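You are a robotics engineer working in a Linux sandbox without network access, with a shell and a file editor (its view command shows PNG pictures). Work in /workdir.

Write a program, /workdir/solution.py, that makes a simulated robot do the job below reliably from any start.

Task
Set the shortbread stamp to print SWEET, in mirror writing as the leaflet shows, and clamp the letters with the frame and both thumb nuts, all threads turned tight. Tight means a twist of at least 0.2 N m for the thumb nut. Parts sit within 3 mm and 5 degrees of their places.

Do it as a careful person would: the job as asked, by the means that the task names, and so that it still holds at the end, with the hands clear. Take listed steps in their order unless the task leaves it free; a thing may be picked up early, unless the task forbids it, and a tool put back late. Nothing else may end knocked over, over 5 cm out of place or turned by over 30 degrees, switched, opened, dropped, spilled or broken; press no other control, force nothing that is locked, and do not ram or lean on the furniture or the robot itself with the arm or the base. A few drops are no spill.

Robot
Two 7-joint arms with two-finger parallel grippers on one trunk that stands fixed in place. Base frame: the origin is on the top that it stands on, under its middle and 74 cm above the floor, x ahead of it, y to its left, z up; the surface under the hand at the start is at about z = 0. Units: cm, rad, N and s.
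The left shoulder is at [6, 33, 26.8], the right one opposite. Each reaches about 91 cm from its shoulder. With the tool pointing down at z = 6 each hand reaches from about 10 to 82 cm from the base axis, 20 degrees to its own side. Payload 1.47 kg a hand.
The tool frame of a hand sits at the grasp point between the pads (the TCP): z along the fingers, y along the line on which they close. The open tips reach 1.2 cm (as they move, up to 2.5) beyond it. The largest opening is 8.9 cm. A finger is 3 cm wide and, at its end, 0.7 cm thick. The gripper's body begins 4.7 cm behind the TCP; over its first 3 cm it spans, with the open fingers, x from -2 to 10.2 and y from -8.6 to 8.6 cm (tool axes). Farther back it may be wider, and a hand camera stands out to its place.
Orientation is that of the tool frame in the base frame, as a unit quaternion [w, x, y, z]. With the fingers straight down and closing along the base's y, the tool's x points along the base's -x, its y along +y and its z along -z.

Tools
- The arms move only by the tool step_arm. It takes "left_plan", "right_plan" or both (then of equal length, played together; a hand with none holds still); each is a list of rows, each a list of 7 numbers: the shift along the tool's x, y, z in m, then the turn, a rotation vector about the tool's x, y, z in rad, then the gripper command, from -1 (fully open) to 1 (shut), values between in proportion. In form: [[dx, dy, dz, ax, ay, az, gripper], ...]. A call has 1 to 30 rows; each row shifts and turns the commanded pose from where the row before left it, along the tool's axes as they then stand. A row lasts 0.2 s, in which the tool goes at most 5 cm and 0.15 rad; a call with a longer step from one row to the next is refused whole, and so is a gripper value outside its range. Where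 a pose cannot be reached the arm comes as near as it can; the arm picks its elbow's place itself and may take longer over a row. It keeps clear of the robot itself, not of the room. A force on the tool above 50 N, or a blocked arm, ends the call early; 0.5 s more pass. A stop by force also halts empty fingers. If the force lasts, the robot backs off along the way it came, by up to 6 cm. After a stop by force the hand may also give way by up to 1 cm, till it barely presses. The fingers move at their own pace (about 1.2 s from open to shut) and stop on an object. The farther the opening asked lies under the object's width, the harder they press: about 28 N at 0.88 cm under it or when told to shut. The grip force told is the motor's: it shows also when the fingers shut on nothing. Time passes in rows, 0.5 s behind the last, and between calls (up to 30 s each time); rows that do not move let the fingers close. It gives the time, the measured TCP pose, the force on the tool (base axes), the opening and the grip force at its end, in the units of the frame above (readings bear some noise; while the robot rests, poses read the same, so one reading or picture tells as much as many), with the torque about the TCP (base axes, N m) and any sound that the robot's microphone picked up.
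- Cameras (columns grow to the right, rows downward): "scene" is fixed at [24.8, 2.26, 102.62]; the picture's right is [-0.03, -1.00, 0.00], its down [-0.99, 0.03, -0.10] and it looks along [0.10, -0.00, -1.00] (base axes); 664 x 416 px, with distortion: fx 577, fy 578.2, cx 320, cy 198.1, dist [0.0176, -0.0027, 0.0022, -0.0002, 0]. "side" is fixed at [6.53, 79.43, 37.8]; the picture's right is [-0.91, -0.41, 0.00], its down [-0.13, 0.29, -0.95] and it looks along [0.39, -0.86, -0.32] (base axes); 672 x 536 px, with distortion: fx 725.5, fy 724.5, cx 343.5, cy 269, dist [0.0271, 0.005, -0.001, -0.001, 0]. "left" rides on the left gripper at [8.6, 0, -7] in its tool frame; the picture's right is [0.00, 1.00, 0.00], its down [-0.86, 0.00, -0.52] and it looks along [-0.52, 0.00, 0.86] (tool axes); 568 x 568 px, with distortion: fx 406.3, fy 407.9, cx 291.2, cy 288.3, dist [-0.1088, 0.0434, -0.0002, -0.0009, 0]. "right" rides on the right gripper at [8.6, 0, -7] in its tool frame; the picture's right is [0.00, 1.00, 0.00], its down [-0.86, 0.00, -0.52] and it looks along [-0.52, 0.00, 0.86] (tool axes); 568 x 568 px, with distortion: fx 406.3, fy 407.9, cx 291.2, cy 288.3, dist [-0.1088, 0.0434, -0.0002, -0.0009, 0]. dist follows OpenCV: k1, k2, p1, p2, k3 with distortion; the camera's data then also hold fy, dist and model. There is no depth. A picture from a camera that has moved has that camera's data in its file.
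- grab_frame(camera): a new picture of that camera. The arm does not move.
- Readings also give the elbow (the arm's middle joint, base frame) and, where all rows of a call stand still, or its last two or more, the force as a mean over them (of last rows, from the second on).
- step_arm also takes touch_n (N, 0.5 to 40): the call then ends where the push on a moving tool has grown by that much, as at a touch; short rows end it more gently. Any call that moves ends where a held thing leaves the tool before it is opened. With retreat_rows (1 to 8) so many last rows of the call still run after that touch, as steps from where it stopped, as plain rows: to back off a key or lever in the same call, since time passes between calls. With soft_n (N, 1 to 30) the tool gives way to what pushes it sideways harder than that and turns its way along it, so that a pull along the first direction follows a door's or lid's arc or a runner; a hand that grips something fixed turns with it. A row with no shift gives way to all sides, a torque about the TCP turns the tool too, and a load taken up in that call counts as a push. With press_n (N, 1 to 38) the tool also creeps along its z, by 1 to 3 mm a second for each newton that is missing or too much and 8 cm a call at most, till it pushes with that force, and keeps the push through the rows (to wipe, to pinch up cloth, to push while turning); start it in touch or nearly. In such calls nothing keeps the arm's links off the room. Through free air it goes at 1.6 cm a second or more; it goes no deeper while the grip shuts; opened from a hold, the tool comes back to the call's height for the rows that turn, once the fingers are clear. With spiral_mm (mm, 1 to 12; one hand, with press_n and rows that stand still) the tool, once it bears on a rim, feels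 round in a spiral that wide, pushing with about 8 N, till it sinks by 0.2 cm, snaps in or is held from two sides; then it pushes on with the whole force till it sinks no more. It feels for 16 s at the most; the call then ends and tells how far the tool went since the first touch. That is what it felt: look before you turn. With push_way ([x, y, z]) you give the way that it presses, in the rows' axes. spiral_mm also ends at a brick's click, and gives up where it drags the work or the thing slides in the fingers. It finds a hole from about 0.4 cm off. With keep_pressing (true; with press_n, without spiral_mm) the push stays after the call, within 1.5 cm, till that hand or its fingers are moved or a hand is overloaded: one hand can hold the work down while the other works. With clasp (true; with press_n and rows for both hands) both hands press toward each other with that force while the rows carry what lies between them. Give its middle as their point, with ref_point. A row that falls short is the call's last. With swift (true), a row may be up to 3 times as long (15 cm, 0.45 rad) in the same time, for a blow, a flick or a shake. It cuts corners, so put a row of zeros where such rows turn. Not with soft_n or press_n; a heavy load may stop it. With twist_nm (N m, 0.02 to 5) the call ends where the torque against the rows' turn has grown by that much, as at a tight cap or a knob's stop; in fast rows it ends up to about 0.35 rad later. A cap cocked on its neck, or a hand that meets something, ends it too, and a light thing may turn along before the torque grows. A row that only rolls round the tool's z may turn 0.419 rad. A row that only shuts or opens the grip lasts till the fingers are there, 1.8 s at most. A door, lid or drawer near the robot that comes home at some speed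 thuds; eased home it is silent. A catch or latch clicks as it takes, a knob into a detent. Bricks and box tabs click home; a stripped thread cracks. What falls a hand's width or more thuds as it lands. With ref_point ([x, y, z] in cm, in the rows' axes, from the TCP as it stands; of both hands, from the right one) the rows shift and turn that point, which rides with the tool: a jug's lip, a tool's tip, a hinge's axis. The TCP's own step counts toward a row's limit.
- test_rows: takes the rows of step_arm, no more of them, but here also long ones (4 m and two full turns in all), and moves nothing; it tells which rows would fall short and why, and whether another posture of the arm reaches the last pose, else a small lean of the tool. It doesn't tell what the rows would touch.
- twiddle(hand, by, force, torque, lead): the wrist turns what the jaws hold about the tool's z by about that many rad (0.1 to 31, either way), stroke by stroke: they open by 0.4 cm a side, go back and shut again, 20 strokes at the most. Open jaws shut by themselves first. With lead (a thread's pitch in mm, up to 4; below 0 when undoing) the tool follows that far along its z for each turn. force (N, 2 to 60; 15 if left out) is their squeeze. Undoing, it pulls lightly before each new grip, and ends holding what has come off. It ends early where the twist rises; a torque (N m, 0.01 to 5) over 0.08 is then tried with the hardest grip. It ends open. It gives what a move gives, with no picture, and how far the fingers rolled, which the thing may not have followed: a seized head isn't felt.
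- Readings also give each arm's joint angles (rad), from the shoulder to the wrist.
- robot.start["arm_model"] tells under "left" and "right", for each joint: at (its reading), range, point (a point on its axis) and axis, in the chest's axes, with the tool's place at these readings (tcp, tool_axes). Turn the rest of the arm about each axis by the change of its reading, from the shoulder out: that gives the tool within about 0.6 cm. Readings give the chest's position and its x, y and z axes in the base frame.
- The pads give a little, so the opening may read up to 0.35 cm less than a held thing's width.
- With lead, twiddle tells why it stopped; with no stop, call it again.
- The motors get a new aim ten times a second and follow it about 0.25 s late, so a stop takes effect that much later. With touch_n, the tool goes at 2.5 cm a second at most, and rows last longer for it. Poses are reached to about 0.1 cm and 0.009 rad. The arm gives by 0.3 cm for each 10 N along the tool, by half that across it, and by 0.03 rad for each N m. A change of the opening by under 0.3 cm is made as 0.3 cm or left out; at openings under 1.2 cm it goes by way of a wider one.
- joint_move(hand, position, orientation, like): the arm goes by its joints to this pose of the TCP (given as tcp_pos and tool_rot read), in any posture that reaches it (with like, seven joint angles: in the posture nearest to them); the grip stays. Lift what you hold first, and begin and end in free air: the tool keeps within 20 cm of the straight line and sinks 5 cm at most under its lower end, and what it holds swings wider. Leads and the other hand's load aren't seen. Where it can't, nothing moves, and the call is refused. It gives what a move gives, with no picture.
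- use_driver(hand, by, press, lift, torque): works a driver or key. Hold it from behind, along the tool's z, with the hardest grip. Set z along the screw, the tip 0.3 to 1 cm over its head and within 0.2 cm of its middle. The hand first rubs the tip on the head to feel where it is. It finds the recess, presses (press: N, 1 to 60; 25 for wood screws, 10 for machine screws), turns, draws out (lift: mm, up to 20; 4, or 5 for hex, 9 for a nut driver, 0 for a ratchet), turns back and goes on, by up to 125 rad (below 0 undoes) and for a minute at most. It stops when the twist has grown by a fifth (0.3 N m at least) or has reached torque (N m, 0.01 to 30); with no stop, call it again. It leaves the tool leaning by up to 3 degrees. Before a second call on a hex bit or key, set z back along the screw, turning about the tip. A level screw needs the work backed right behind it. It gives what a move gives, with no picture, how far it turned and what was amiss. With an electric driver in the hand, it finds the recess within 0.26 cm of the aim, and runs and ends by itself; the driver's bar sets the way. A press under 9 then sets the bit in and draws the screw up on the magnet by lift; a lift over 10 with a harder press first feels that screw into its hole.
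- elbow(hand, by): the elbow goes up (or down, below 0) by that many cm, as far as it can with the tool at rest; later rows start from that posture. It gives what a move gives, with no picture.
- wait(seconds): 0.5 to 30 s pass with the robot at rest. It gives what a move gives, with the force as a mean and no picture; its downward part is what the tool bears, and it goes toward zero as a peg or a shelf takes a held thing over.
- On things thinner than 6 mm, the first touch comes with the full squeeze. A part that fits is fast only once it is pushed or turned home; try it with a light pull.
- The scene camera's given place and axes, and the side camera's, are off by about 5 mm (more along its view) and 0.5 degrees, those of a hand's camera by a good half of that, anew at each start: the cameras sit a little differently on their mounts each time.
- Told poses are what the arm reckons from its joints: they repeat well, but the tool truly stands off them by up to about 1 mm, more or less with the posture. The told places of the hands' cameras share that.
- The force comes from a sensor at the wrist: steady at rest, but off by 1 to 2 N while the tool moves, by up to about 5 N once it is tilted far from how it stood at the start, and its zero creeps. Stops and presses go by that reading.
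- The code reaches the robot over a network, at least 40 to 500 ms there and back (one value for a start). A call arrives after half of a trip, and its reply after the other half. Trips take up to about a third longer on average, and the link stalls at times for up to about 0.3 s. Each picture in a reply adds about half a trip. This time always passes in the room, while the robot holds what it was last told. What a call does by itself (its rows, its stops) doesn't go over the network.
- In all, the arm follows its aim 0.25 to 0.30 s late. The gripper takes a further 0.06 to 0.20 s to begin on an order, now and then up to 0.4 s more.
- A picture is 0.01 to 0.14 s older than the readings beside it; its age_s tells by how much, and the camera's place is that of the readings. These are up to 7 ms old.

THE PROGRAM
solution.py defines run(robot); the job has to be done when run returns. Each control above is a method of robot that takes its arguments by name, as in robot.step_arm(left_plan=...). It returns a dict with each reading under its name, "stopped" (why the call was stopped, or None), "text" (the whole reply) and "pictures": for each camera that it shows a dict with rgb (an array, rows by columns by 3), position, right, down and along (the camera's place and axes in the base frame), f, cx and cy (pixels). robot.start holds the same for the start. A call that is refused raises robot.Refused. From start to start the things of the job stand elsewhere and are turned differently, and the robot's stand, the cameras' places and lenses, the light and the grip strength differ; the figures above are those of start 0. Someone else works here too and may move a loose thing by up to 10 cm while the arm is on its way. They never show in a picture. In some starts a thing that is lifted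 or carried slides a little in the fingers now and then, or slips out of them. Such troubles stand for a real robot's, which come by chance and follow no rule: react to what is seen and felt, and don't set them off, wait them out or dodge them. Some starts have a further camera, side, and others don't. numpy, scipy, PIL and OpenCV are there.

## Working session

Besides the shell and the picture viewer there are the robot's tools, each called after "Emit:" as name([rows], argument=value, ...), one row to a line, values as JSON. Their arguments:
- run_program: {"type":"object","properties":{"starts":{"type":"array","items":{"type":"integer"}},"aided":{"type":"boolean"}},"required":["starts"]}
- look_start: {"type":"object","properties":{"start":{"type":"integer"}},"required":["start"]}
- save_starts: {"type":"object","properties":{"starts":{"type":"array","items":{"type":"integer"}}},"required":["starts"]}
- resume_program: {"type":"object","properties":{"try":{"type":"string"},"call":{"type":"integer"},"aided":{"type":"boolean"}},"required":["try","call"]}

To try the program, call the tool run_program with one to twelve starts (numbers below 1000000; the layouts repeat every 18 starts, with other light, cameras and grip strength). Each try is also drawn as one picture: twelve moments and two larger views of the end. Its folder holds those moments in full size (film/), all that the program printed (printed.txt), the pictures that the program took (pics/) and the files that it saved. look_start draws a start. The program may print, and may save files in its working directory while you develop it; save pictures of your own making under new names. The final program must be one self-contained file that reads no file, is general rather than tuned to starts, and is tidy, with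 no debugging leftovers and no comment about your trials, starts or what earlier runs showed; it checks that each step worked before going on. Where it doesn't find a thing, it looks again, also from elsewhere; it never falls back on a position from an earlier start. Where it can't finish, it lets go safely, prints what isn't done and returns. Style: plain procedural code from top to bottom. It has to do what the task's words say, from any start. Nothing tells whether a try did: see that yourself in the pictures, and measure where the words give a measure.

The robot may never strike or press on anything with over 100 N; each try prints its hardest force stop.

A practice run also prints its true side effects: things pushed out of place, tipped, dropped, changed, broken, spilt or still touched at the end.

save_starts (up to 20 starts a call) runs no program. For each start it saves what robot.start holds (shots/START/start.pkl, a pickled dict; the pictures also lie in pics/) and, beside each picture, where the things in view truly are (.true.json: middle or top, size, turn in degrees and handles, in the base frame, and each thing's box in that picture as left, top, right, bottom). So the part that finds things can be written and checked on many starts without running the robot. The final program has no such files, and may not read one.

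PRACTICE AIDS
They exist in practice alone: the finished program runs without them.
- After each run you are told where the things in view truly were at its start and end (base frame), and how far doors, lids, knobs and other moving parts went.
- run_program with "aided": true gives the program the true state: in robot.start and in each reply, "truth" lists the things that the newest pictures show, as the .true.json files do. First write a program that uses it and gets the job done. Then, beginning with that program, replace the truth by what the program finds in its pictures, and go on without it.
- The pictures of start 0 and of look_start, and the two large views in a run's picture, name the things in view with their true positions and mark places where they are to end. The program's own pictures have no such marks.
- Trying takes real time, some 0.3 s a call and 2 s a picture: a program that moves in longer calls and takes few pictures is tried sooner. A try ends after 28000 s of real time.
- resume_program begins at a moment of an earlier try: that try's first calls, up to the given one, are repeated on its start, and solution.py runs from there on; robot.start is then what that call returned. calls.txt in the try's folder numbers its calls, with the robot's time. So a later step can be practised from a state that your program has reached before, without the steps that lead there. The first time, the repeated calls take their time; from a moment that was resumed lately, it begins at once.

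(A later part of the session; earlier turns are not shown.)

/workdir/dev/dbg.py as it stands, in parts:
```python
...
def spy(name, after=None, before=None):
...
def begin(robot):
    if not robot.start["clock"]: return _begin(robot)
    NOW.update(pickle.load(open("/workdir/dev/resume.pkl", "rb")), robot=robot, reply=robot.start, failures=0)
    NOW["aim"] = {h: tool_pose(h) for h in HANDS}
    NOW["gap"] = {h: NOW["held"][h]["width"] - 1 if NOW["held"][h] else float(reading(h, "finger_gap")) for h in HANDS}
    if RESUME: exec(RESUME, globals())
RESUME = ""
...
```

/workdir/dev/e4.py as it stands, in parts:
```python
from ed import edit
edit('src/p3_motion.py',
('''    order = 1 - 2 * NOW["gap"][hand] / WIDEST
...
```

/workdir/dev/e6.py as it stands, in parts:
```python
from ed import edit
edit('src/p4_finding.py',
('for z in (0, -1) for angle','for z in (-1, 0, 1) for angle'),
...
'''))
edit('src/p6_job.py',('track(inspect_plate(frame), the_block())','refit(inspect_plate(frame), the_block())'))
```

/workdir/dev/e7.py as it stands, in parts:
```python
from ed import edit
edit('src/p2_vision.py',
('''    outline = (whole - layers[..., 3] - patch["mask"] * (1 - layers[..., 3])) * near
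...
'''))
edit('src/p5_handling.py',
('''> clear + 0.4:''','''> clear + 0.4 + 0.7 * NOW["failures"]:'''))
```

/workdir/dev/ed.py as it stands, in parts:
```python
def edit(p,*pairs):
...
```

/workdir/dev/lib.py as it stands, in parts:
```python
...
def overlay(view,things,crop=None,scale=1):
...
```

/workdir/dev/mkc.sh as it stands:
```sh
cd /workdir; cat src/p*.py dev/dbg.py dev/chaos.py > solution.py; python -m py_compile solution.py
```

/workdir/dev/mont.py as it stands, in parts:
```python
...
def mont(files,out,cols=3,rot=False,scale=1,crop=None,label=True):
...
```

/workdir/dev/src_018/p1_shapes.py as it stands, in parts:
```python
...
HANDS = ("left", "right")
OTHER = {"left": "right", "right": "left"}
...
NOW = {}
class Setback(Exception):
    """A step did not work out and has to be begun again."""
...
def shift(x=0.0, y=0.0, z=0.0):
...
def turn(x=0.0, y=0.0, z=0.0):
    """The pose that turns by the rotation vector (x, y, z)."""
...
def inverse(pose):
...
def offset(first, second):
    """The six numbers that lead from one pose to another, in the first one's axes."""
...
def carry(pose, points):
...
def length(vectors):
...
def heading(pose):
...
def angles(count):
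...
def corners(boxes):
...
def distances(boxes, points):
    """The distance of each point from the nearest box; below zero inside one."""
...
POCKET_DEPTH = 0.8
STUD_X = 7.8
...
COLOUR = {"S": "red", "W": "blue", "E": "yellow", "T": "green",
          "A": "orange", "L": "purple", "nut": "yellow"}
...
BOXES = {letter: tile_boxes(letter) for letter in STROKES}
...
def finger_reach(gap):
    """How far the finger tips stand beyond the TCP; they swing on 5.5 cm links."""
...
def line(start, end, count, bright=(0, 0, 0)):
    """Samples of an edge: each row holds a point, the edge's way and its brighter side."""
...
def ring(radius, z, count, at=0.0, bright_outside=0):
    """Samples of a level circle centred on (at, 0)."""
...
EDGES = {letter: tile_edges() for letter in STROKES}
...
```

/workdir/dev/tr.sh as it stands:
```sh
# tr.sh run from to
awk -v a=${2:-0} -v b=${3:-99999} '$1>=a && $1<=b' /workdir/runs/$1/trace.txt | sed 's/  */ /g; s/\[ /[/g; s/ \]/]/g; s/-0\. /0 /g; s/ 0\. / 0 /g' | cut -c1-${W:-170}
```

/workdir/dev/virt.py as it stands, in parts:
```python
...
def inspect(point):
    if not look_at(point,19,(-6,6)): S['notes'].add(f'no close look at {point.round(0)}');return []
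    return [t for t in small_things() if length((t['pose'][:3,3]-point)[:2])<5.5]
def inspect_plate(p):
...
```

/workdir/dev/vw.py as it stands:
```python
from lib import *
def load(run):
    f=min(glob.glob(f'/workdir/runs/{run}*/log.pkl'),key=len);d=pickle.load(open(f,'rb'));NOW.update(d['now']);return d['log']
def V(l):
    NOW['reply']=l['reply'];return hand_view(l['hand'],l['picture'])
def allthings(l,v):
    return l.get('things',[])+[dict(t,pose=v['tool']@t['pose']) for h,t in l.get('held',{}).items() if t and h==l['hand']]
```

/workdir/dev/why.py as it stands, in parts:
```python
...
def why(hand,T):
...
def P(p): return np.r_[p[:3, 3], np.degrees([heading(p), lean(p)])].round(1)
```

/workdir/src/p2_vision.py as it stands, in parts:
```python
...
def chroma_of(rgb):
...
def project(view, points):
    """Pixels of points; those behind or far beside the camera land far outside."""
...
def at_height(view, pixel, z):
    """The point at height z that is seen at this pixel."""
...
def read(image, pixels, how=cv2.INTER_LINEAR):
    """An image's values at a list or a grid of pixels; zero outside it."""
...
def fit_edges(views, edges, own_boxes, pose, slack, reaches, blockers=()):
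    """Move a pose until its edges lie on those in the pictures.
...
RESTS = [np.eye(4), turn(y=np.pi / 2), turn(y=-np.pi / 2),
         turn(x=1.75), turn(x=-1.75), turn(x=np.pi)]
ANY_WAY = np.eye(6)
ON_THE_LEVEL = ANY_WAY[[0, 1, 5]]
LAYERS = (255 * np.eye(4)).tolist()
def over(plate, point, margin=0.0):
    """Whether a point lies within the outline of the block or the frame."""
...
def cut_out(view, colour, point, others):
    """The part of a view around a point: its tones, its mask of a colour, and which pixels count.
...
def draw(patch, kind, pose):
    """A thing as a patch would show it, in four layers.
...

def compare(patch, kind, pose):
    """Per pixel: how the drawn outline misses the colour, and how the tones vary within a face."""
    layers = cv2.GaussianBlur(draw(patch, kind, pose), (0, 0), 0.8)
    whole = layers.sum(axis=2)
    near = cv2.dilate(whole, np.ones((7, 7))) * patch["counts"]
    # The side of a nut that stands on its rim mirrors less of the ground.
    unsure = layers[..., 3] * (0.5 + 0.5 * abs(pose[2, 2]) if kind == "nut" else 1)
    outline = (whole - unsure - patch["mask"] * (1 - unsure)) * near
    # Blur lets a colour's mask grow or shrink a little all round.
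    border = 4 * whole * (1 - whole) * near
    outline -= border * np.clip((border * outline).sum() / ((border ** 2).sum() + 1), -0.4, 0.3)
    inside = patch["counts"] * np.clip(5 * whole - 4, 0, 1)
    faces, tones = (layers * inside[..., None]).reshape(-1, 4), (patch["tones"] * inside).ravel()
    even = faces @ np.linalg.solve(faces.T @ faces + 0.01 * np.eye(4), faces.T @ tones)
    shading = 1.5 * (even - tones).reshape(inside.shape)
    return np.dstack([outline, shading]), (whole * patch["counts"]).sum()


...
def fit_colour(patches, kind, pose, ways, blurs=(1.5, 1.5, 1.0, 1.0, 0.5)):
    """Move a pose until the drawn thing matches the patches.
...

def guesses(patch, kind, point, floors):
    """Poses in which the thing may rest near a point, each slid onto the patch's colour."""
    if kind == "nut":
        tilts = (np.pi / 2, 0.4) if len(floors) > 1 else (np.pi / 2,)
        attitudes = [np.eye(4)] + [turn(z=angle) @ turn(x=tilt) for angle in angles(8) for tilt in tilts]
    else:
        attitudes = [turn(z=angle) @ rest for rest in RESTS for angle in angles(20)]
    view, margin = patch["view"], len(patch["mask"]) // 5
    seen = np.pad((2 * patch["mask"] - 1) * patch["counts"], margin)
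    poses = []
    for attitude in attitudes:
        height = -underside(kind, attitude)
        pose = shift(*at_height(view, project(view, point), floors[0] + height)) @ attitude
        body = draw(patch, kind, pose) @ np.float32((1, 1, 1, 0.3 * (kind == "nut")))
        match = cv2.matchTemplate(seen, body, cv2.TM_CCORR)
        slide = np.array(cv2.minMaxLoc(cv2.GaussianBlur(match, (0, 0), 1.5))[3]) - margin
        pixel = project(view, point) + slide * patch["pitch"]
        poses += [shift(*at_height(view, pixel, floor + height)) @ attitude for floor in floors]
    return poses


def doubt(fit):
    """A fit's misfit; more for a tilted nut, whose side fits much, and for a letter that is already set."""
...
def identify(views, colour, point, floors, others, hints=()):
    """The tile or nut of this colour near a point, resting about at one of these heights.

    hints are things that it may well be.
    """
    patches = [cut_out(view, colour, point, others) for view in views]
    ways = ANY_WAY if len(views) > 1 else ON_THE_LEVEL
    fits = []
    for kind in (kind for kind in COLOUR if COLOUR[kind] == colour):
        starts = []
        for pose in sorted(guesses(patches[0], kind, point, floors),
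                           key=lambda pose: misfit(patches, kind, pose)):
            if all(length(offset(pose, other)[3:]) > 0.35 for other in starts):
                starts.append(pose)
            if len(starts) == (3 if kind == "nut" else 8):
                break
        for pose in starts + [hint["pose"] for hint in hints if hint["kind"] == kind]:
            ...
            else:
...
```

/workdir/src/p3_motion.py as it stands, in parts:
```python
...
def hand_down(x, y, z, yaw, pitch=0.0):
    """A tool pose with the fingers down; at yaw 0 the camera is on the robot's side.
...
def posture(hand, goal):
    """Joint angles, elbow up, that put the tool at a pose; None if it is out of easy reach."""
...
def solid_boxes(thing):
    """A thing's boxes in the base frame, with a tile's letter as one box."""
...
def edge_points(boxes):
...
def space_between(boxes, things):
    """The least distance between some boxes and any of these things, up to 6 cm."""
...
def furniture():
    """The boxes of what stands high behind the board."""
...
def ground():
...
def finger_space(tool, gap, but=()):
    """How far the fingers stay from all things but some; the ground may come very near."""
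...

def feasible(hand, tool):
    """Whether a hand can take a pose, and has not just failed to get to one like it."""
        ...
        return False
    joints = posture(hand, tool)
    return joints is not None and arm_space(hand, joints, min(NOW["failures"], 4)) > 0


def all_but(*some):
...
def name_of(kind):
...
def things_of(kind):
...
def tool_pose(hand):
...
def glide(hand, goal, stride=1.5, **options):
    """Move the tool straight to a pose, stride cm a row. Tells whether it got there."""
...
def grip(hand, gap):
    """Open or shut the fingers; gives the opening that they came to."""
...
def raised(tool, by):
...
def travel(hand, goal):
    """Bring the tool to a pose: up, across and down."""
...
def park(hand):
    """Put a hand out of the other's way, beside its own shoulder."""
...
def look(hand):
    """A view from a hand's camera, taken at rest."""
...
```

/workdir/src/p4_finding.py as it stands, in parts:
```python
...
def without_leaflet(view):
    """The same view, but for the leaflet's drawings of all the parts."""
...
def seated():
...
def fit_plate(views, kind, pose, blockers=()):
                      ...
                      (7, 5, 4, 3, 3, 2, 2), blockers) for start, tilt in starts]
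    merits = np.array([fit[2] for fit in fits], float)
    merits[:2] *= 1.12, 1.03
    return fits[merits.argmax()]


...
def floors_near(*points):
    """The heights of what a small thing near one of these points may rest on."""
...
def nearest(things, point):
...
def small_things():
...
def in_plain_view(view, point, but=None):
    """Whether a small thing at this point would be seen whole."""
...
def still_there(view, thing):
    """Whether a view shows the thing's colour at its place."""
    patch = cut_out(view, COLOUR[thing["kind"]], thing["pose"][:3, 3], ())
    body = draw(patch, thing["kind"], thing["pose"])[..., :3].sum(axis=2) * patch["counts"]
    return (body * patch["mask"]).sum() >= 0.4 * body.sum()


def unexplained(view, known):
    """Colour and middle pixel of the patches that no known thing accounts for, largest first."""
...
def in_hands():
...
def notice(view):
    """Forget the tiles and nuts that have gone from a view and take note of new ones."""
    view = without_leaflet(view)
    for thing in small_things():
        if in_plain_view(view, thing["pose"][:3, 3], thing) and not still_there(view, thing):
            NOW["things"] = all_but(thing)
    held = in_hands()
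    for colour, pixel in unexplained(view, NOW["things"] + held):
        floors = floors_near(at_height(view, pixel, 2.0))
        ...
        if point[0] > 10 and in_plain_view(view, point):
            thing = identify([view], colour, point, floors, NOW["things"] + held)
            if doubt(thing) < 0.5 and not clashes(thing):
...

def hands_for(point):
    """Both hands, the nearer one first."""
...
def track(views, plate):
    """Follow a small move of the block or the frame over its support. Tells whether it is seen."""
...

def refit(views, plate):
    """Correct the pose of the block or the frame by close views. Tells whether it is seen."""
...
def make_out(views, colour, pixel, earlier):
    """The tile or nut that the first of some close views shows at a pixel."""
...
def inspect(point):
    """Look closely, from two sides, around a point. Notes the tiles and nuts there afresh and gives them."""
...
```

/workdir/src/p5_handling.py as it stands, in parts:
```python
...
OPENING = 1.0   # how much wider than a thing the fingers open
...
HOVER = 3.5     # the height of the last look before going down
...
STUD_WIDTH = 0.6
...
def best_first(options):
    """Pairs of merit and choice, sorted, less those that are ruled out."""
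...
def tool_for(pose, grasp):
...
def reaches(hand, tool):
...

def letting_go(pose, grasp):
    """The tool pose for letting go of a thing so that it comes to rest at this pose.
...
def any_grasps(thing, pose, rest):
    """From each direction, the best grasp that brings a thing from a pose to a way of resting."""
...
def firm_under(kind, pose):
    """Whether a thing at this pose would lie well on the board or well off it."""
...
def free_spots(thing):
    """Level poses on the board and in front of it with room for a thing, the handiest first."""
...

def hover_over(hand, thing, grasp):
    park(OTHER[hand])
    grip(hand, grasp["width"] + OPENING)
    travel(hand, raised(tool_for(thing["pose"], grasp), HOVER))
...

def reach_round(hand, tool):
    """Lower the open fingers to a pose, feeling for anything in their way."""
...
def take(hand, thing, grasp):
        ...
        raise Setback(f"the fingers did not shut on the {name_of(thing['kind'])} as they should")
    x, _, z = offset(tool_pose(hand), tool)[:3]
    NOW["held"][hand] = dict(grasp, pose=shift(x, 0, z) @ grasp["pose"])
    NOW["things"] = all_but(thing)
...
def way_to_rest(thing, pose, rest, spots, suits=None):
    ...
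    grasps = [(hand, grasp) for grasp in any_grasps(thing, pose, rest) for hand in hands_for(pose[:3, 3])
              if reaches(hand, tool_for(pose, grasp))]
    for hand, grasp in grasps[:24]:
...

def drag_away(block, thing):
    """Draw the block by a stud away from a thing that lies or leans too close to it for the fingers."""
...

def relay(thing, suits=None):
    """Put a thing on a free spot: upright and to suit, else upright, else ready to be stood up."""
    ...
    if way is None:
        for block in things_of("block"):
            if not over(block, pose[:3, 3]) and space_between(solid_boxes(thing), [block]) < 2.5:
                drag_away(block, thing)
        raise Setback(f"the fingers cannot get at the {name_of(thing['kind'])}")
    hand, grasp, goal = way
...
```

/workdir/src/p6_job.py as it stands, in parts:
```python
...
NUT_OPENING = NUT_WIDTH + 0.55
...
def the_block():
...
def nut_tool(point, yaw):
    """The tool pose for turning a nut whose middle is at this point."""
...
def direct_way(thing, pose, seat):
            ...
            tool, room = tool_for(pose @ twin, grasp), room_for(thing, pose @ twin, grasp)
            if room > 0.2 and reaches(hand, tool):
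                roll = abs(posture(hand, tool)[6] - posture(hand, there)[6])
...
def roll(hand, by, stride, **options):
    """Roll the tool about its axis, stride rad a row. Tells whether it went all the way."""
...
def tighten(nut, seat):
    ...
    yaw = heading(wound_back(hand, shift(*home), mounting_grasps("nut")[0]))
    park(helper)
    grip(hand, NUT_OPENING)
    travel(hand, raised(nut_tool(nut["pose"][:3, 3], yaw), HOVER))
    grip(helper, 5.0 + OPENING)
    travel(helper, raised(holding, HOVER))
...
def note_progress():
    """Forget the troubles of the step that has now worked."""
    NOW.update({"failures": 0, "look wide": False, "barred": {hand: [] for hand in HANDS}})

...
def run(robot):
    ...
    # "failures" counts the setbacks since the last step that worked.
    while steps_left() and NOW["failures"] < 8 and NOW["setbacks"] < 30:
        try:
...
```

View /workdir/dev/m1.png

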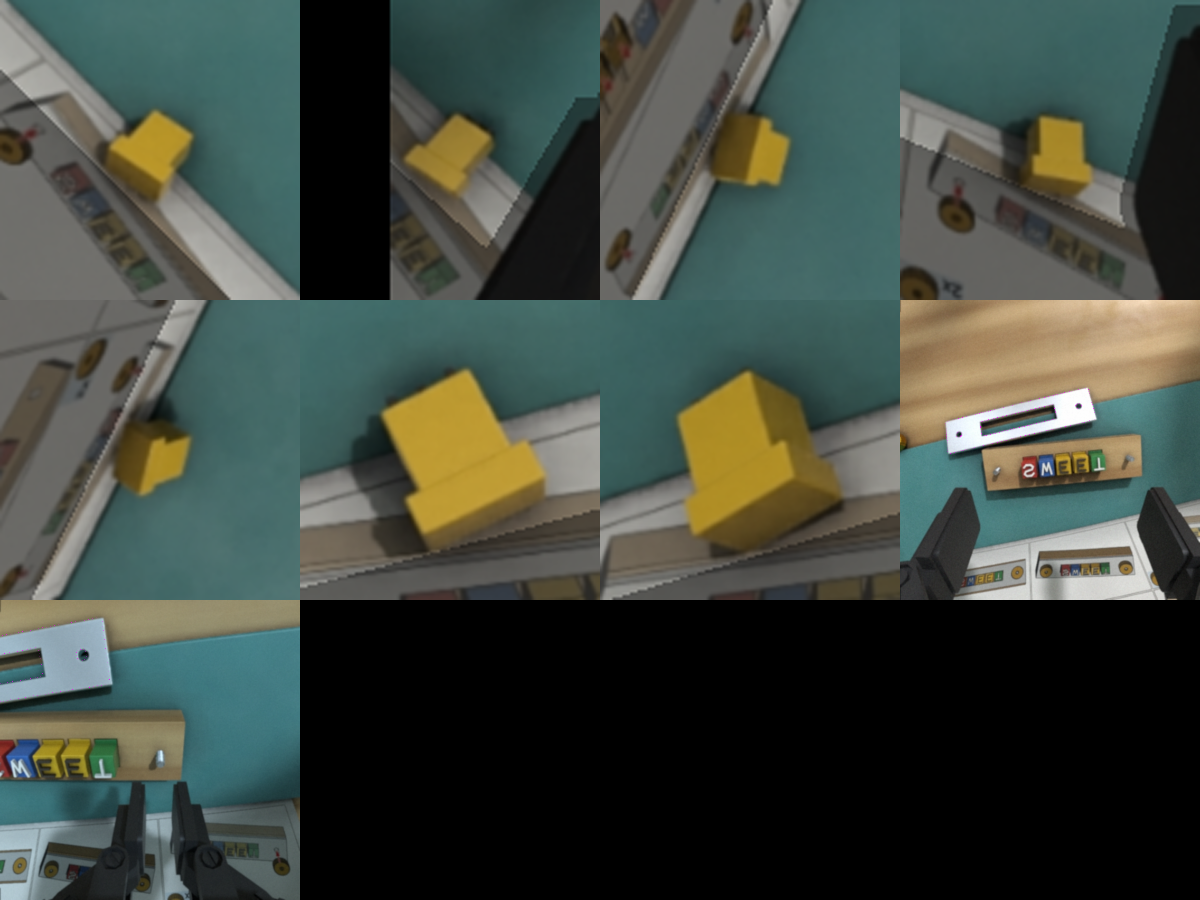

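```bash
cd /workdir/dev; cat > t37.py <<'E'
from why import *
log=load('022_start5');c=np.array([52.8,32.5,2.2]);note_progress()
for i in (63,64,65,66,68):
    l=log[i];v=V(l);NOW['things']=[t for t in l['things'] if length(t['pose'][:3,3]-c)>3];NOW['held']=l['held'];w=without_leaflet(v)
    for col,px in unexplained(w,NOW['things']):
        fl=floors_near(at_height(w,px,2.));pt=at_height(w,px,fl[-1]+1)
        if length(pt-c)<3:
            t=identify([w],col,pt,fl,NOW['things']);print(i,col,in_plain_view(w,pt),in_plain_view(v,pt),t['kind'],round(doubt(t),2))
views=[without_leaflet(V(log[i])) for i in(143,144)]
t=make_out(views,'yellow',project(views[0],c),[]);NOW['things'].append(t);print(P(t['pose']),t['pose'][2,:3],t['misfit'])
spots=free_spots(t)
for r in RESTS[:5]:
    g=any_grasps(t,t['pose'],r);print(len(g),[(x['width'],P(tool_for(t['pose'],x))[3:],why('left',tool_for(t['pose'],x))[1]) for x in g[:4]])
E
python t37.py | cut -c1-700; for r in 1 7 566 17; do echo == $r; W=140 sh tr.sh 022_start$r | grep -B2 -E 'SETBACK' | grep -v -E 'dev drop|take (left|right)|^--| sight|track' | head -24; done
```

```text
63 yellow False True E 0.1
64 yellow True True E 0.06
65 yellow False True nut 0.17
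66 yellow False True E 0.08
68 yellow False True E 0.17
[ 52.8  32.5   2.   96.4 121.4] [-0.046 -0.852 -0.522] 0.0978401789304759
0 []
0 []
0 []
0 []
9 [(1.6, array([-174.7,  156.9]), 'o'), (1.6, array([  5.3, 158.1]), array([ 4.1, -7.2, 39.7])), (1.6, array([  6.4, 177.4]), array([ 4.6, -3.7, 29.2])), (1.6, array([-173.6,  177.4]), 'o')]
== 1
797.1 > ['put_down'] step_arm heard: thud
1003.4 survey #92 block [40.3 16. 2.8 -90. 0.] 0.00; L [49.3 43.6 2.2 0.3 0.] 0.04; A [40.7 49.1 2.2 -90.7 0.] 0.11; nut [48.5 16.2 1.4 -2.8
1027.7 inspect_plate #94 block [40.27 16.11 3.11 -89.94 0.]
1027.7 SETBACK find no frame is to be seen
1182.7 SETBACK lay_block/relay the fingers cannot get at the frame
1333.3 SETBACK relay/take the fingers did not shut on the frame as they should
1718.7 find #171 nut [41.9 3.8 3.4 -99.4 37.3] 0.10 False [0.39 -0.26 -0.81]
1718.7 SETBACK relay the fingers cannot get at the nut
1819.1 find #180 nut [42. 3.3 4.8 -98. 34.9] 0.07 False [0.5 -0.82 0.58]
1846.4 SETBACK relay/take/sight the nut has moved
== 7
1254.1 survey #110 block [40.3 10.8 3.1 -90.2 0.] 0.00; L [49.4 38.4 2.2 -1.2 0.] 0.04; A [40.8 43.9 2.2 -90.8 0.] 0.12; nut [49.5 11.7 1.3 
1284.1 inspect_plate #112 block [40.37 10.8 3.17 -90.16 0.]
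1284.1 SETBACK find no frame is to be seen
1821.5 find #165 nut [38.5 2.8 1. -94.4 30.9] 0.18 False 
1821.5 SETBACK relay the fingers cannot get at the nut
1926.1 find #174 nut [38.5 2.8 1. -93.6 32.1] 0.17 False 
1926.1 SETBACK relay the fingers cannot get at the nut
== 566
170.0 > ['line_up'] step_arm heard: thud
686.3 find #56 E [33.1 7.8 2.9 -90.3 1.8] 0.14 False [-0.05 0.01 -0.04]
749.2 find #62 E [49.9 49.1 2.2 5.7 0.] 0.10 True 
759.9 SETBACK take/sight the E tile has moved
896.3 > ['put_down'] joint_move stopped (left hand): the held thing left the tool
900.0 SETBACK relay/put_down the E tile slipped out of the fingers
1331.2 SETBACK relay the fingers cannot get at the frame
1771.6 find #152 nut [35.3 21.3 3.9 -91.1 86.7] 0.37 False 
1802.2 SETBACK relay/take/sight the nut has moved
== 17
564.7 survey #46 block [40.5 -20. 3.2 -82.2 0.] 0.00; frame [49.4 -41.7 2.6 -90. 0.] 0.00; E [41.5 14.9 1.4 168.3 0.] 0.09; E [46. -1.4 2.2 
582.7 inspect_plate #48 block [40.57 -19.92 3.17 -82.16 0.]
582.7 SETBACK find no W tile is to be seen
1374.7 survey #117 block [40.5 -20. 3.2 -82.1 0.] 0.00; L [49.2 3.6 2.2 -1.1 0.] 0.06; A [40.7 9. 2.2 -91. 0.] 0.13; nut [36.1 -41. 1.8 -114
1395.2 inspect_plate #119 block [40.58 -19.96 3.17 -82.03 0.]
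1395.2 SETBACK find no frame is to be seen
1566.0 SETBACK lay_block/relay the fingers cannot get at the frame
1738.9 SETBACK relay the fingers cannot get at the frame
1937.9 inspect_plate #180 frame [37.11 -24.19 1.25 -90.28 21.67]
1937.9 find #180 frame [37.1 -24.2 1.3 -90.3 21.7] 0.00 None 
1937.9 SETBACK relay the fingers cannot get at the frame
2092.2 inspect_plate #199 frame [37.12 -24.17 1.22 -90.28 21.66]
2092.2 find #199 frame [37.1 -24.2 1.2 -90.3 21.7] 0.00 None 
2092.2 SETBACK relay the fingers cannot get at the frame
2264.5 inspect_plate #218 frame [37.17 -24.22 1.25 -90.27 21.73]
2264.5 find #218 frame [37.2 -24.2 1.3 -90.3 21.7] 0.00 None 
2264.5 SETBACK relay the fingers cannot get at the frame
```

```bash
cd /workdir/dev; cat > t37.py <<'E'
from why import *
ims=[]
def show(run,idx,kind,word,r=70):
    log=load(run)
    for i in idx:
        l=log[i];v=V(l);nxt=log[i if l['tag'].endswith('sight') else i+1]
        c=v['pose'][:3,3]+17*v['pose'][:3,2];ts=[t for t in nxt['things'] if t['kind']==kind and 'seat' not in t];t=nearest(ts,c)
        tr=min([x for x in l['truth'] if word in x['name']],key=lambda x:length(t['pose'][:3,3]-x['centre']))
        print(run,i,l['tag'],P(t['pose']),tr['centre'],tr['yaw'],tr['tilt'])
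        ims.append(cv2.resize(overlay(v,[t],(t['pose'][:3,3],r),max(1,150/r)),(300,300)))
show('022_start1',(171,180,181),'nut','nut')
show('022_start7',(165,174),'nut','nut')
show('022_start566',(63,),'E','yellow')
show('022_start566',(152,153),'nut','nut')
log=load('022_start1');ix=[i for i,l in enumerate(log) if 1100<l['reply']['clock']<1335 and l['tag']!='survey'];print([(i,log[i]['tag']) for i in ix])
show('022_start1',(ix[1],ix[-2],ix[-1]),'frame','frame',200)
log=load('022_start566');ix=[i for i,l in enumerate(log) if l['reply']['clock']<1331 and l['tag'].endswith('plate')]
show('022_start566',(ix[-1],),'frame','frame',200)
log=load('022_start17');print([(i,x['centre'],x['tilt']) for i in(44,46) for x in log[i]['truth'] if 'blue' in x['name']])
mont(ims,'m1.png',4)
E
python t37.py | cut -c1-400
```

```text
022_start1 171 find/inspect [ 41.9   3.8   3.4 -99.4  37.3] [41.9, 3.3, 4.9] -126.0 36
022_start1 180 find/inspect [ 42.    3.3   4.8 -98.   34.9] [41.9, 3.3, 4.9] -126.0 36
022_start1 181 relay/take/sight [ 42.    3.3   4.8 -98.   34.9] [41.9, 3.3, 4.9] -126.0 36
022_start7 165 find/inspect [ 38.5   2.8   1.  -94.4  30.9] [38.5, 2.5, 4.3] 152.0 0
022_start7 174 find/inspect [ 38.5   2.8   1.  -93.6  32.1] [38.5, 2.5, 4.3] 152.0 0
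022_start566 63 take/sight [49.9 49.1  2.2  5.7  0. ] [43.9, 47.6, 2.2] 14.0 0
022_start566 152 find/inspect [36.  22.2  1.1 95.6 90. ] [36.5, 21.9, 1.8] -64.0 114
022_start566 153 relay/take/sight [36.  22.2  1.1 95.6 90. ] [36.5, 21.9, 1.8] -64.0 114
[(110, 'lay_block/inspect_plate'), (111, 'lay_block/inspect_plate'), (112, 'lay_block/relay/sight'), (128, 'lay_block/inspect_plate'), (129, 'lay_block/inspect_plate'), (130, 'find/inspect_plate'), (131, 'find/inspect_plate'), (132, 'relay/take/sight')]
022_start1 111 lay_block/inspect_plate [ 37.6  16.    1.9 -90.   86.7] [36.3, 16.2, 1.9] -90.0 50
022_start1 131 find/inspect_plate [ 35.8  15.9   1.1 -90.7  14. ] [35.9, 16.0, 0.8] -91.0 12
022_start1 132 relay/take/sight [ 35.8  15.9   1.1 -90.7  14. ] [35.9, 16.0, 0.8] -91.0 12
022_start566 112 find/inspect_plate [ 39.    4.6   1.2 -90.2   0. ] [39.2, 4.6, 1.1] -90.0 0
[(44, [16.1, -21.5, 1.1], 101), (46, [16.1, -21.5, 1.1], 101)]
```

View /workdir/dev/m1.png

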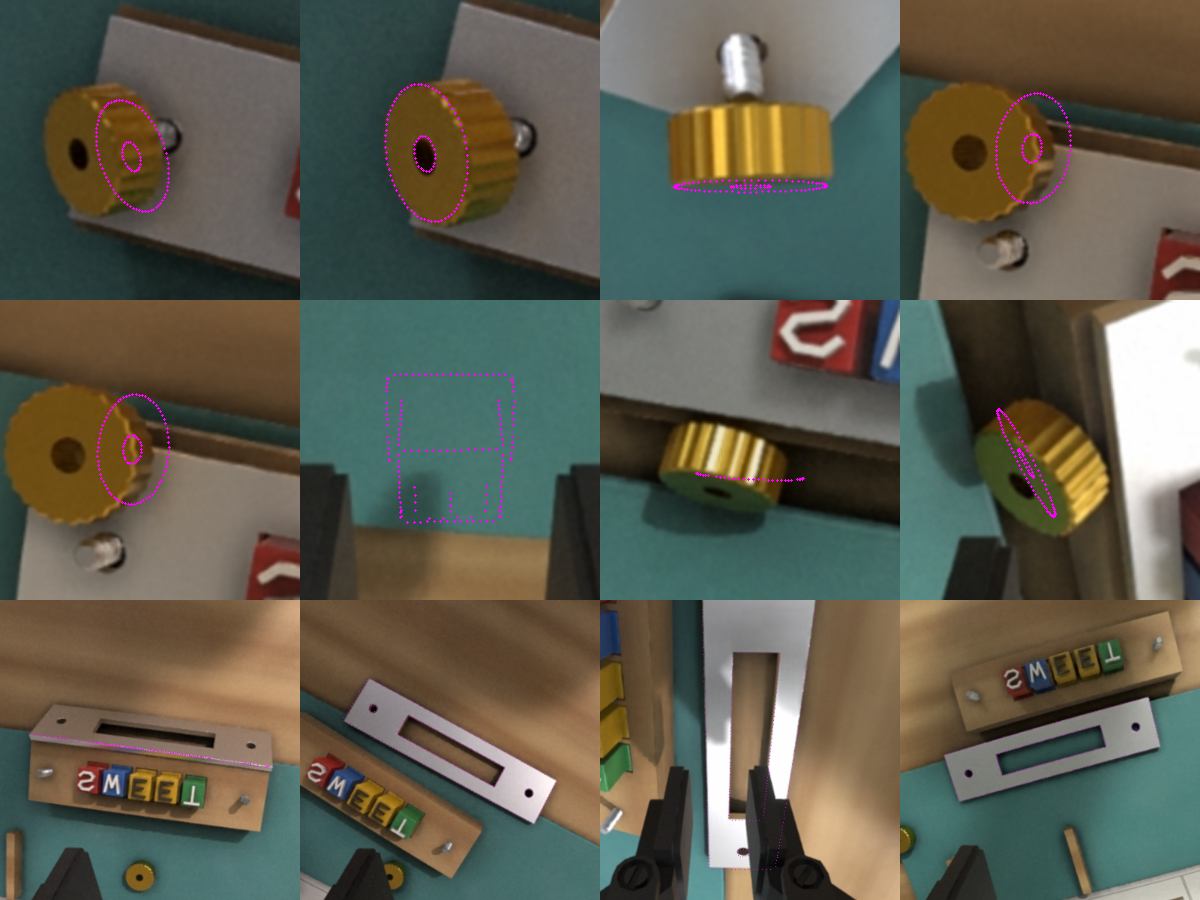

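```bash
cd /workdir/dev; awk '$2>1325 && $2<1336' ../runs/022_start1/calls.txt | cut -c1-200; cat > t37.py <<'E'
from why import *
ims=[]
for run,i,c in (('022_start1',171,[41.9, 3.3, 4.9]),('022_start7',165,[38.5, 2.5, 4.3]),('022_start566',152,[36.5, 21.9, 1.8])):
    log=load(run);c=np.array(c);NOW['things']=[t for t in log[i+1]['things'] if t['kind']!='nut' or 'seat' in t]
    for k in(i-1,i):
        v=V(log[k]);p=cut_out(v,'yellow',c,NOW['things'])
        ch=chroma_of(log[k]['picture']['rgb'])-NOW['cast'][log[k]['hand']]
        print(run,np.median(read(np.float32(ch),project(v,c+ring(.7,.5,12)[:,:3])),0),floors_near(c),p['sunk to'])
        ims+=[cv2.resize(overlay(v,[],(c,60),2),(240,240)),cv2.resize(cv2.cvtColor(np.uint8(p['mask']*180+75*p['counts']),cv2.COLOR_GRAY2BGR),(240,240))]
mont(ims,'m1.png',4)
E
python t37.py | cut -c1-400
```

```text
606 1325.5 s step_arm
607 1326.6 s wait
608 1326.7 s grab_frame
609 1328.5 s step_arm
610 1331.5 s step_arm
611 1333.3 s step_arm
612 1334.6 s step_arm
022_start1 [ 0.266 -1.098] [np.float64(0.8), np.float64(3.2266382626490806), np.float64(3.7266382626488865)] 3.7266382626488865
022_start1 [ 0.28  -1.018] [np.float64(0.8), np.float64(3.2266382626490806), np.float64(3.7266382626488865)] 3.7266382626488865
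022_start7 [ 0.31  -1.113] [np.float64(0.0), np.float64(0.8), np.float64(3.1815255837763434), np.float64(3.6815255837758345)] 3.6815255837758345
022_start7 [ 0.302 -1.159] [np.float64(0.0), np.float64(0.8), np.float64(3.1815255837763434), np.float64(3.6815255837758345)] 3.6815255837758345
022_start566 [ 0.146 -0.735] [np.float64(0.0), np.float64(0.8), np.float64(2.3640976766534347), np.float64(2.8640976766531048)] -inf
022_start566 [ 0.133 -0.454] [np.float64(0.0), np.float64(0.8), np.float64(2.3640976766534347), np.float64(2.8640976766531048)] -inf
```

View /workdir/dev/m1.png

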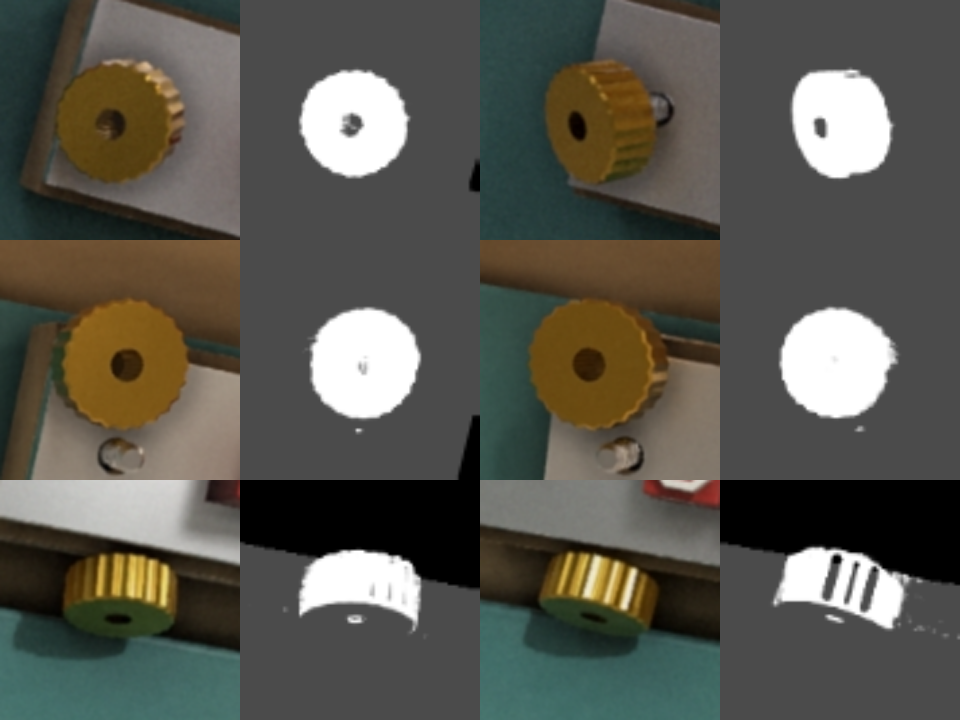

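```bash
cd /workdir/dev; cat > e8.py <<'E'
from ed import edit
edit('src/p2_vision.py',
('''ANY_WAY = np.eye(6)
''','''# Half way between those, as it may lean on something.
LEANINGS = [turn(*np.roll((angle + np.pi / 4, 0, 0), axis)) for axis in (0, 1) for angle in angles(4)]
ANY_WAY = np.eye(6)
'''),
('''def compare(''','''def coloured_part(patch, kind, pose):
    """Per pixel of a patch, how surely a thing at this pose shows its colour there."""
    return draw(patch, kind, pose) @ np.float32((1, 1, 1, 0.3 * (kind == "nut")))


def compare('''),
('''def guesses(''','''    view, margin =''','''def guesses(patch, kind, point, floors, may_lean):
    """Poses in which the thing may lie near a point, each slid onto the patch's colour."""
    if kind == "nut":
        tilts = (np.pi / 2, 1.0, 0.4) if may_lean or len(floors) > 1 else (np.pi / 2,)
        attitudes = [np.eye(4)] + [turn(z=angle) @ turn(x=tilt) for angle in angles(8) for tilt in tilts]
    else:
        attitudes = [turn(z=angle) @ rest for rest in RESTS + LEANINGS * may_lean for angle in angles(20)]
    floors = np.unique(np.maximum(floors, patch["sunk to"] - POCKET_DEPTH * (kind != "nut")))
'''),
('''        body = draw(patch, kind, pose) @ np.float32((1, 1, 1, 0.3 * (kind == "nut")))
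        match = cv2.matchTemplate(seen, body, cv2.TM_CCORR)
''','''        match = cv2.matchTemplate(seen, coloured_part(patch, kind, pose), cv2.TM_CCORR)
'''),
('''    fits = []
    for kind in (kind''','''    may_lean = len(views) > 1 and NOW["failures"] > 0
    fits = []
    for kind in (kind'''),
('guesses(patches[0], kind, point, floors),','guesses(patches[0], kind, point, floors, may_lean),'),
)
edit('src/p3_motion.py',
('''def feasible(''','''    joints = posture(hand, tool)''','''def much_alike(first, second):
    between = offset(first, second)
    return length(between[:3]) < 3 and length(between[3:]) < 0.15


def feasible(hand, tool):
    """Whether a hand can take a pose, and has not just failed to get to one like it."""
    if any(much_alike(tool, barred) for barred in NOW["barred"][hand]):
        return False
'''))
edit('src/p4_finding.py',
('''    body = draw(patch, thing["kind"], thing["pose"])[..., :3].sum(axis=2) * patch["counts"]''',
 '''    body = coloured_part(patch, thing["kind"], thing["pose"]) * patch["counts"]'''),
('''    view = without_leaflet(view)
    for thing in small_things():''','''    for thing in small_things():'''),
('''    held = in_hands()
    for colour, pixel in unexplained(view, NOW["things"] + held):''','''    known, masked = NOW["things"] + in_hands(), without_leaflet(view)
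    for colour, pixel in unexplained(masked, known):'''),
('identify([view], colour, point, floors, NOW["things"] + held)','identify([masked], colour, point, floors, known)'),
('''    merits = np.array([fit[2] for fit in fits], float)
''','''    # Seen edge on, all of a plate's edges would fit one and the same line.
    eyes = np.array([carry(inverse(fit[0]), views[0]["pose"][:3, 3]) for fit in fits])
    merits = [fit[2] for fit in fits] * np.where(eyes[:, 2] > 0.2 * length(eyes), 1, 0.6)
'''),
('''def refit(''','''def track_small(view, thing):
    """Follow a small move of a tile or nut. Tells whether its colour or, in glare, its edges are seen."""
    kind, before = thing["kind"], thing["pose"]
    pose, coloured = before, still_there(view, thing)
    if coloured:
        patch = cut_out(view, COLOUR[kind], before[:3, 3], all_but(thing))
        pose = fit_colour([patch], kind, before, ON_THE_LEVEL[:2] if kind == "nut" else ON_THE_LEVEL)
    own_axes = before[:3, :3] ** 2
    slack = np.r_[(0.1, 0.1, 1e-3) @ own_axes, (1e-5, 1e-5, 1e-5 if kind == "nut" else 0.03) @ own_axes]
    finer, share, good = max((fit_edges([view], EDGES[kind], BOXES[kind], start, slack, (4, 3, 2, 2))
                              for start in (pose, before)), key=lambda fit: fit[2])
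    sharp = share > 0.55 and good > 25
    thing["pose"] = finer if sharp else pose
    return (coloured or sharp) and length((thing["pose"] - before)[:3, 3]) < 0.6


def refit('''))
edit('src/p5_handling.py',
('''def letting_go(''','''def can_take(hand, tool):
    """Whether a hand gets to a grasp, and no grasp like it has failed twice."""
    return sum(much_alike(tool, missed) for missed in NOW["missed"]) < 2 and reaches(hand, tool)


def letting_go('''),
('''def hover_over(''','''def reach_round(''','''def hover_over(hand, tool, gap):
    park(OTHER[hand])
    grip(hand, gap)
    travel(hand, raised(tool, HOVER))


def sight(hand, thing):
    """Take a last look at a thing from just above it and correct its place."""
    view = look(hand)
    if not (track_small(view, thing) if thing["kind"] in COLOUR else track([view], thing)):
        raise Setback(f"the {name_of(thing['kind'])} is not where it was")


'''),
('''    hover_over(hand, thing, grasp)
    sight(hand, thing)
''','''    # A grasp counts as missed until the fingers have shut on the thing.
    NOW["missed"].append(tool_for(thing["pose"], grasp))
    hover_over(hand, NOW["missed"][-1], grasp["width"] + OPENING)
    sight(hand, thing)
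'''),
('''    x, _, z = offset(tool_pose(hand), tool)[:3]
''','''    NOW["missed"].pop()
    x, _, z = offset(tool_pose(hand), tool)[:3]
'''),
('''              if reaches(hand, tool_for(pose, grasp))]''','''              if can_take(hand, tool_for(pose, grasp))]'''),
('''def drag_away(''','''def relay(''','''def ways_clear(thing):
    """The level shifts that would draw a thing away from what is near it, the best first."""
    others = all_but(thing, *(seated() if thing["kind"] == "block" else ()))
    rated = []
    for angle in angles(12):
        spaces = []
        for far in (1.5, 3, 4.5):
            move = shift(far * np.cos(angle), far * np.sin(angle))
            boxes = shift(z=0.5) @ move @ solid_boxes(thing)
            points = edge_points(boxes)
            space = min(space_between(boxes, others), distances(furniture(), points).min())
            spaces.append(space if distances(ground(), points).min() > 0 else -1)
        if min(spaces) > 0:
            rated.append((sum(spaces) + 3 * firm_under(thing["kind"], move @ thing["pose"]), move))
    return [move for _, move in best_first(rated)]


def draw_clear(thing):
    """Slide a thing to where there is more room. Tells whether a hand could try that.

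    The block is drawn by a stud, anything else by the shut finger tips resting on it.
    """
    pose = thing["pose"]
    if thing["kind"] == "block":
        gap = STUD_WIDTH + OPENING
        tips = [pose @ hand_down(x, y, 0.3, yaw) for x in (-STUD_X, STUD_X)
                for y in (-0.7, 0.7) for yaw in (-np.pi / 2, np.pi / 2)]
    else:
        gap = 0
        top = corners(solid_boxes(thing))[..., 2].max()
        tips = [hand_down(*pose[:2, 3], top - 0.5, heading(pose) + yaw) for yaw in (*angles(2), *angles(8))]
    for move, tip, hand in itertools.product(ways_clear(thing)[:3], tips, hands_for(pose[:3, 3])):
        tool = tip @ shift(z=-finger_reach(gap))
        if (finger_space(tool, gap, [thing]) > 0.1 and can_take(hand, tool) and reaches(hand, move @ tool)):
            NOW["missed"].append(tool)
            hover_over(hand, tool, gap)
            glide(hand, shift(z=-2) @ tool, 0.2, touch_n=2.5)
            grip(hand, 0)
            glide(hand, move @ NOW["aim"][hand], 0.2, press_n=3, soft_n=10)
            NOW["aim"][hand] = tool_pose(hand)
            return True
    return False


def make_room(thing):
    """Part a thing from what hems it in; the block gives way where the thing cannot."""
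    blocks = [block for block in things_of("block") if not over(block, thing["pose"][:3, 3])
              and space_between(solid_boxes(thing), [block]) < 2.5]
    for one in [thing] + blocks:
        if draw_clear(one):
            return


'''),
('''        for block in things_of("block"):
            if not over(block, pose''','''        raise Setback(f"the fingers cannot''','''        make_room(thing)
'''))
edit('src/p6_job.py',
('if room > 0.2 and reaches(hand, tool):','if room > 0.2 and can_take(hand, tool):'),
('''    park(helper)
    grip(hand, NUT_OPENING)
    travel(hand, raised(nut_tool(nut["pose"][:3, 3], yaw), HOVER))
''','''    hover_over(hand, nut_tool(nut["pose"][:3, 3], yaw), NUT_OPENING)
'''),
('''"look wide": False, "barred": {hand: [] for hand in HANDS}})''','''"look wide": False, "missed": [], "barred": {hand: [] for hand in HANDS}})'''),
('NOW["failures"] < 8 and NOW["setbacks"] < 30','NOW["failures"] < 12 and NOW["setbacks"] < 40'))
edit('dev/virt.py',("    return [t for t in small_things() if length((t['pose'][:3,3]-point)[:2])<5.5]","    return [t for t in small_things() if length((t['pose'][:3,3]-point)[:2])<5.5 and not t.update(level=True)]"))
edit('dev/dbg.py',('''TW = []''','''spy("draw_clear", lambda r, b, t: (r, t["kind"], P(t["pose"]), [P(tool_pose(h))[:3] for h in HANDS]))
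TW = []'''),('''    if RESUME:''','''    note_progress(); NOW["failures"] = 1
    if RESUME:'''))
E
python e8.py
cat > t38.py <<'E'
from why import *
import lib
for run,i,c in (('022_start1',171,[41.9, 3.3, 4.9,36]),('022_start7',165,[38.5, 2.5, 4.3,0]),('022_start566',152,[36.5, 21.9, 1.8,66]),('022_start5',144,[52.8,32.5,2.2,136])):
    log=load(run);note_progress();NOW['failures']=1;l=log[i];NOW['things']=l['things'];NOW['held']=l['held'];views=[V(log[i-1]),V(l)];lib.look_at=lambda *a:views
    t0=time.time();fs=inspect(np.array(c[:3]));print(run,c,[(t['kind'],P(t['pose']),round(t['misfit'],2)) for t in fs],round(time.time()-t0))
    t=fs[0];lib.take=lambda h,t,g:print('  take',h,g['width'],P(tool_for(t['pose'],g)));lib.put_down=lambda h,p:print('  put',P(p))
    lib.hover_over=lambda h,T,g:print('  hover',h,P(T),g);lib.glide=lambda *a,**k:0;lib.grip=lambda *a:0
    try: relay(t)
    except Setback as e: print('  ',e)
    print('  ways',[m[:2,3].round(1) for m in ways_clear(t)[:3]],draw_clear(t))
for run,i in (('022_start1',111),('022_start17',136),('022_start17',156),('022_start566',112),('018_start566',58)):
    log=load(run);note_progress();NOW['failures']=1;l=log[i];NOW['things']=l['things'];NOW['held']=l['held'];views=[V(log[i-1]),V(l)]
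    f=things_of('frame')[0];p0=P(f['pose']);refit(views,f);refit(views,the_block());print(run,p0,P(f['pose']),[(x['centre'],x['tilt']) for x in l['truth'] if 'frame' in x['name']])
    print('  ways',[m[:2,3].round(1) for m in ways_clear(f)[:3]],[m[:2,3].round(1) for m in ways_clear(the_block())[:3]])
    try: relay(f)
    except Setback as e: print('  ',e)
E
python t38.py | sed 's/  */ /g; s/array//g'
cat > t39.py <<'E'
from why import *
# replay all last looks at small things against the truth
R=[]
for f in sorted(glob.glob(f'/workdir/runs/{sys.argv[1]}*/log.pkl')):
    run=f.split('/')[-2];d=pickle.load(open(f,'rb'));NOW.update(d['now']);note_progress()
    for i,l in enumerate(d['log']):
        if not l['tag'].endswith('sight'): continue
        v=V(l);NOW['things']=l['things'];NOW['held']=l['held'];c=carry(v['tool'],(0,0,2.4))-(0,0,3.5)
        if not small_things(): continue
        t=nearest(small_things(),c)
        if length(t['pose'][:3,3]-c)>2.2: continue
        w='nut' if t['kind']=='nut' else COLOUR[t['kind']];tr=[x for x in l['truth'] if w in x['name']]
        tr=min(tr,key=lambda x:length(c-x['centre'])) if tr else dict(centre=[0,0,0],tilt=0)
        e0=length((t['pose'][:3,3]-tr['centre'])[:2]);ok=track_small(v,t);e1=length((t['pose'][:3,3]-tr['centre'])[:2])
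        if not ok or e1>.25: print(run,i,t['kind'],ok,round(e0,2),round(e1,2),tr['tilt'])
        if ok: R.append((tr['tilt']>5,e0,e1))
R=np.array(R)
for k in(0,1): print(k,(R[:,0]==k).sum(),R[R[:,0]==k].mean(0)[1:])
E
(timeout 400 python t39.py '022' > o1.txt 2>&1 &  timeout 400 python t39.py '01[78]' > o2.txt 2>&1; wait); cat o1.txt o2.txt
```

```text
022_start1 [41.9, 3.3, 4.9, 36] [('nut', ([ 41.9, 3.3, 4.8, -94.2, 34.1]), np.float64(0.06))] 8
 take right 2.55 [ 41.7 3.3 7.3 115.6 157.6]
 put [ 33.1 10.1 0.6 -30. 0. ]
 hover left [ 41.9 3.3 7.9 85.8 180. ] 0
 ways [([-0. , -4.5]), ([ 2.3, -3.9]), ([ 3.9, -2.3])] True
022_start7 [38.5, 2.5, 4.3, 0] [('nut', ([ 38.6, 2.5, 4.3, -90.1, 1.2]), np.float64(0.03))] 7
 take left 2.55 [ 38.6 2.4 6.5 179.9 178.9]
 put [ 31.3 6.9 0.6 -90.1 0. ]
 hover left [ 38.6 2.5 6.8 89.9 180. ] 0
 ways [([-4.5, 0. ]), ([-3.9, -2.2]), ([-3.9, 2.2])] True
022_start566 [36.5, 21.9, 1.8, 66] [('nut', ([ 36.4, 21.8, 1.9, -95.9, 63.5]), np.float64(0.34))] 12
 take left 2.55 [ 38.1 21.7 4. -6.6 148.5]
 put [ 42.2 13.9 2. 30. 100.3]
 hover left [ 36.4 21.8 5.2 84.1 180. ] 0
 ways [([4.5, 0. ]), ([ 3.9, -2.3]), ([3.9, 2.2])] True
022_start5 [52.8, 32.5, 2.2, 136] [('E', ([ 52.8, 32.5, 2.2, -172.5, 132.5]), np.float64(0.03))] 6
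 take left 2.4 [ 51.8 32.4 5.3 -170.3 168.4]
 put [ 46.3 29.9 1.6 -54.1 90. ]
 ways [([-4.5, 0. ]), ([-3.9, -2.2]), ([-3.9, 2.2])] False
022_start1 [ 37.5 16.3 -0. -89.9 95. ] [ 36.7 16.2 1.5 -90.2 36.9] [([36.3, 16.2, 1.9], 50)]
 ways [] [([3.9, 2.2]), ([ 2.3, -3.9]), ([2.3, 3.9])]
 hover left [ 40. 23.9 6.1 0. 172.9] 1.6
 the fingers cannot get at the frame
022_start17 [ 37.5 -24.4 2.4 -79.3 55. ] [ 37.6 -24.4 2.5 -79.3 54.7] [([37.8, -24.3, 2.5], 53)]
 ways [([-4.5, 0. ]), ([-3.9, -2.2]), ([-3.9, 2.2])] [([4.5, 0. ]), ([3.9, 2.2]), ([ 3.9, -2.3])]
 hover right [ 37.6 -24.4 6.9 100.7 180. ] 0
 the fingers cannot get at the frame
022_start17 [ 37.1 -24.2 1.4 -90.4 21.5] [ 37.1 -24.2 1.2 -90.3 21.7] [([37.2, -24.1, 1.1], 21)]
 ways [([-4.5, 0. ]), ([-3.9, 2.2]), ([-3.9, -2.2])] [([4.5, 0. ]), ([ 3.9, -2.3]), ([3.9, 2.2])]
 hover right [ 37.1 -24.2 4. 89.7 180. ] 0
 the fingers cannot get at the frame
022_start566 [ 39. 4.6 1.3 -90.2 0. ] [ 39. 4.6 1.2 -90.2 0. ] [([39.2, 4.6, 1.1], 0)]
 ways [([4.5, 0. ]), ([ 3.9, -2.3]), ([3.9, 2.2])] [([-4.5, 0. ]), ([-3.9, 2.2]), ([-3.9, -2.2])]
 hover left [ 32.5 15.6 5.2 -0.3 180. ] 1.6
 the fingers cannot get at the frame
018_start566 [ 35.2 6.3 2.9 -90. 2.7] [ 36. 6.4 2. -90.3 59.2] [([35.9, 6.4, 2.0], 58)]
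 ways [] [([-4.5, 0. ]), ([-3.9, 2.2]), ([-3.9, -2.2])]
 hover left [ 32.1 15.7 5.1 -1.2 180. ] 1.6
 the fingers cannot get at the frame
022_start16 33 S True 10.06 10.04 8
022_start5 47 E True 0.6 0.64 68
022_start566 63 E False 6.19 6.19 0
0 123 [0.08  0.072]
1 61 [0.246 0.24 ]
017_start541 13 S False 5.88 5.88 0
017_start552 19 W False 6.59 6.59 0
017_start556 9 S False 6.84 6.84 0
018_start557 33 W False 6.15 6.15 0
018_start561 31 E False 5.83 5.83 0
018_start562 31 E False 5.25 5.25 0
018_start566 78 E True 0.89 0.97 0
018_start573 72 nut True 2.64 2.63 25
0 211 [0.069 0.068]
1 37 [0.14  0.135]
```

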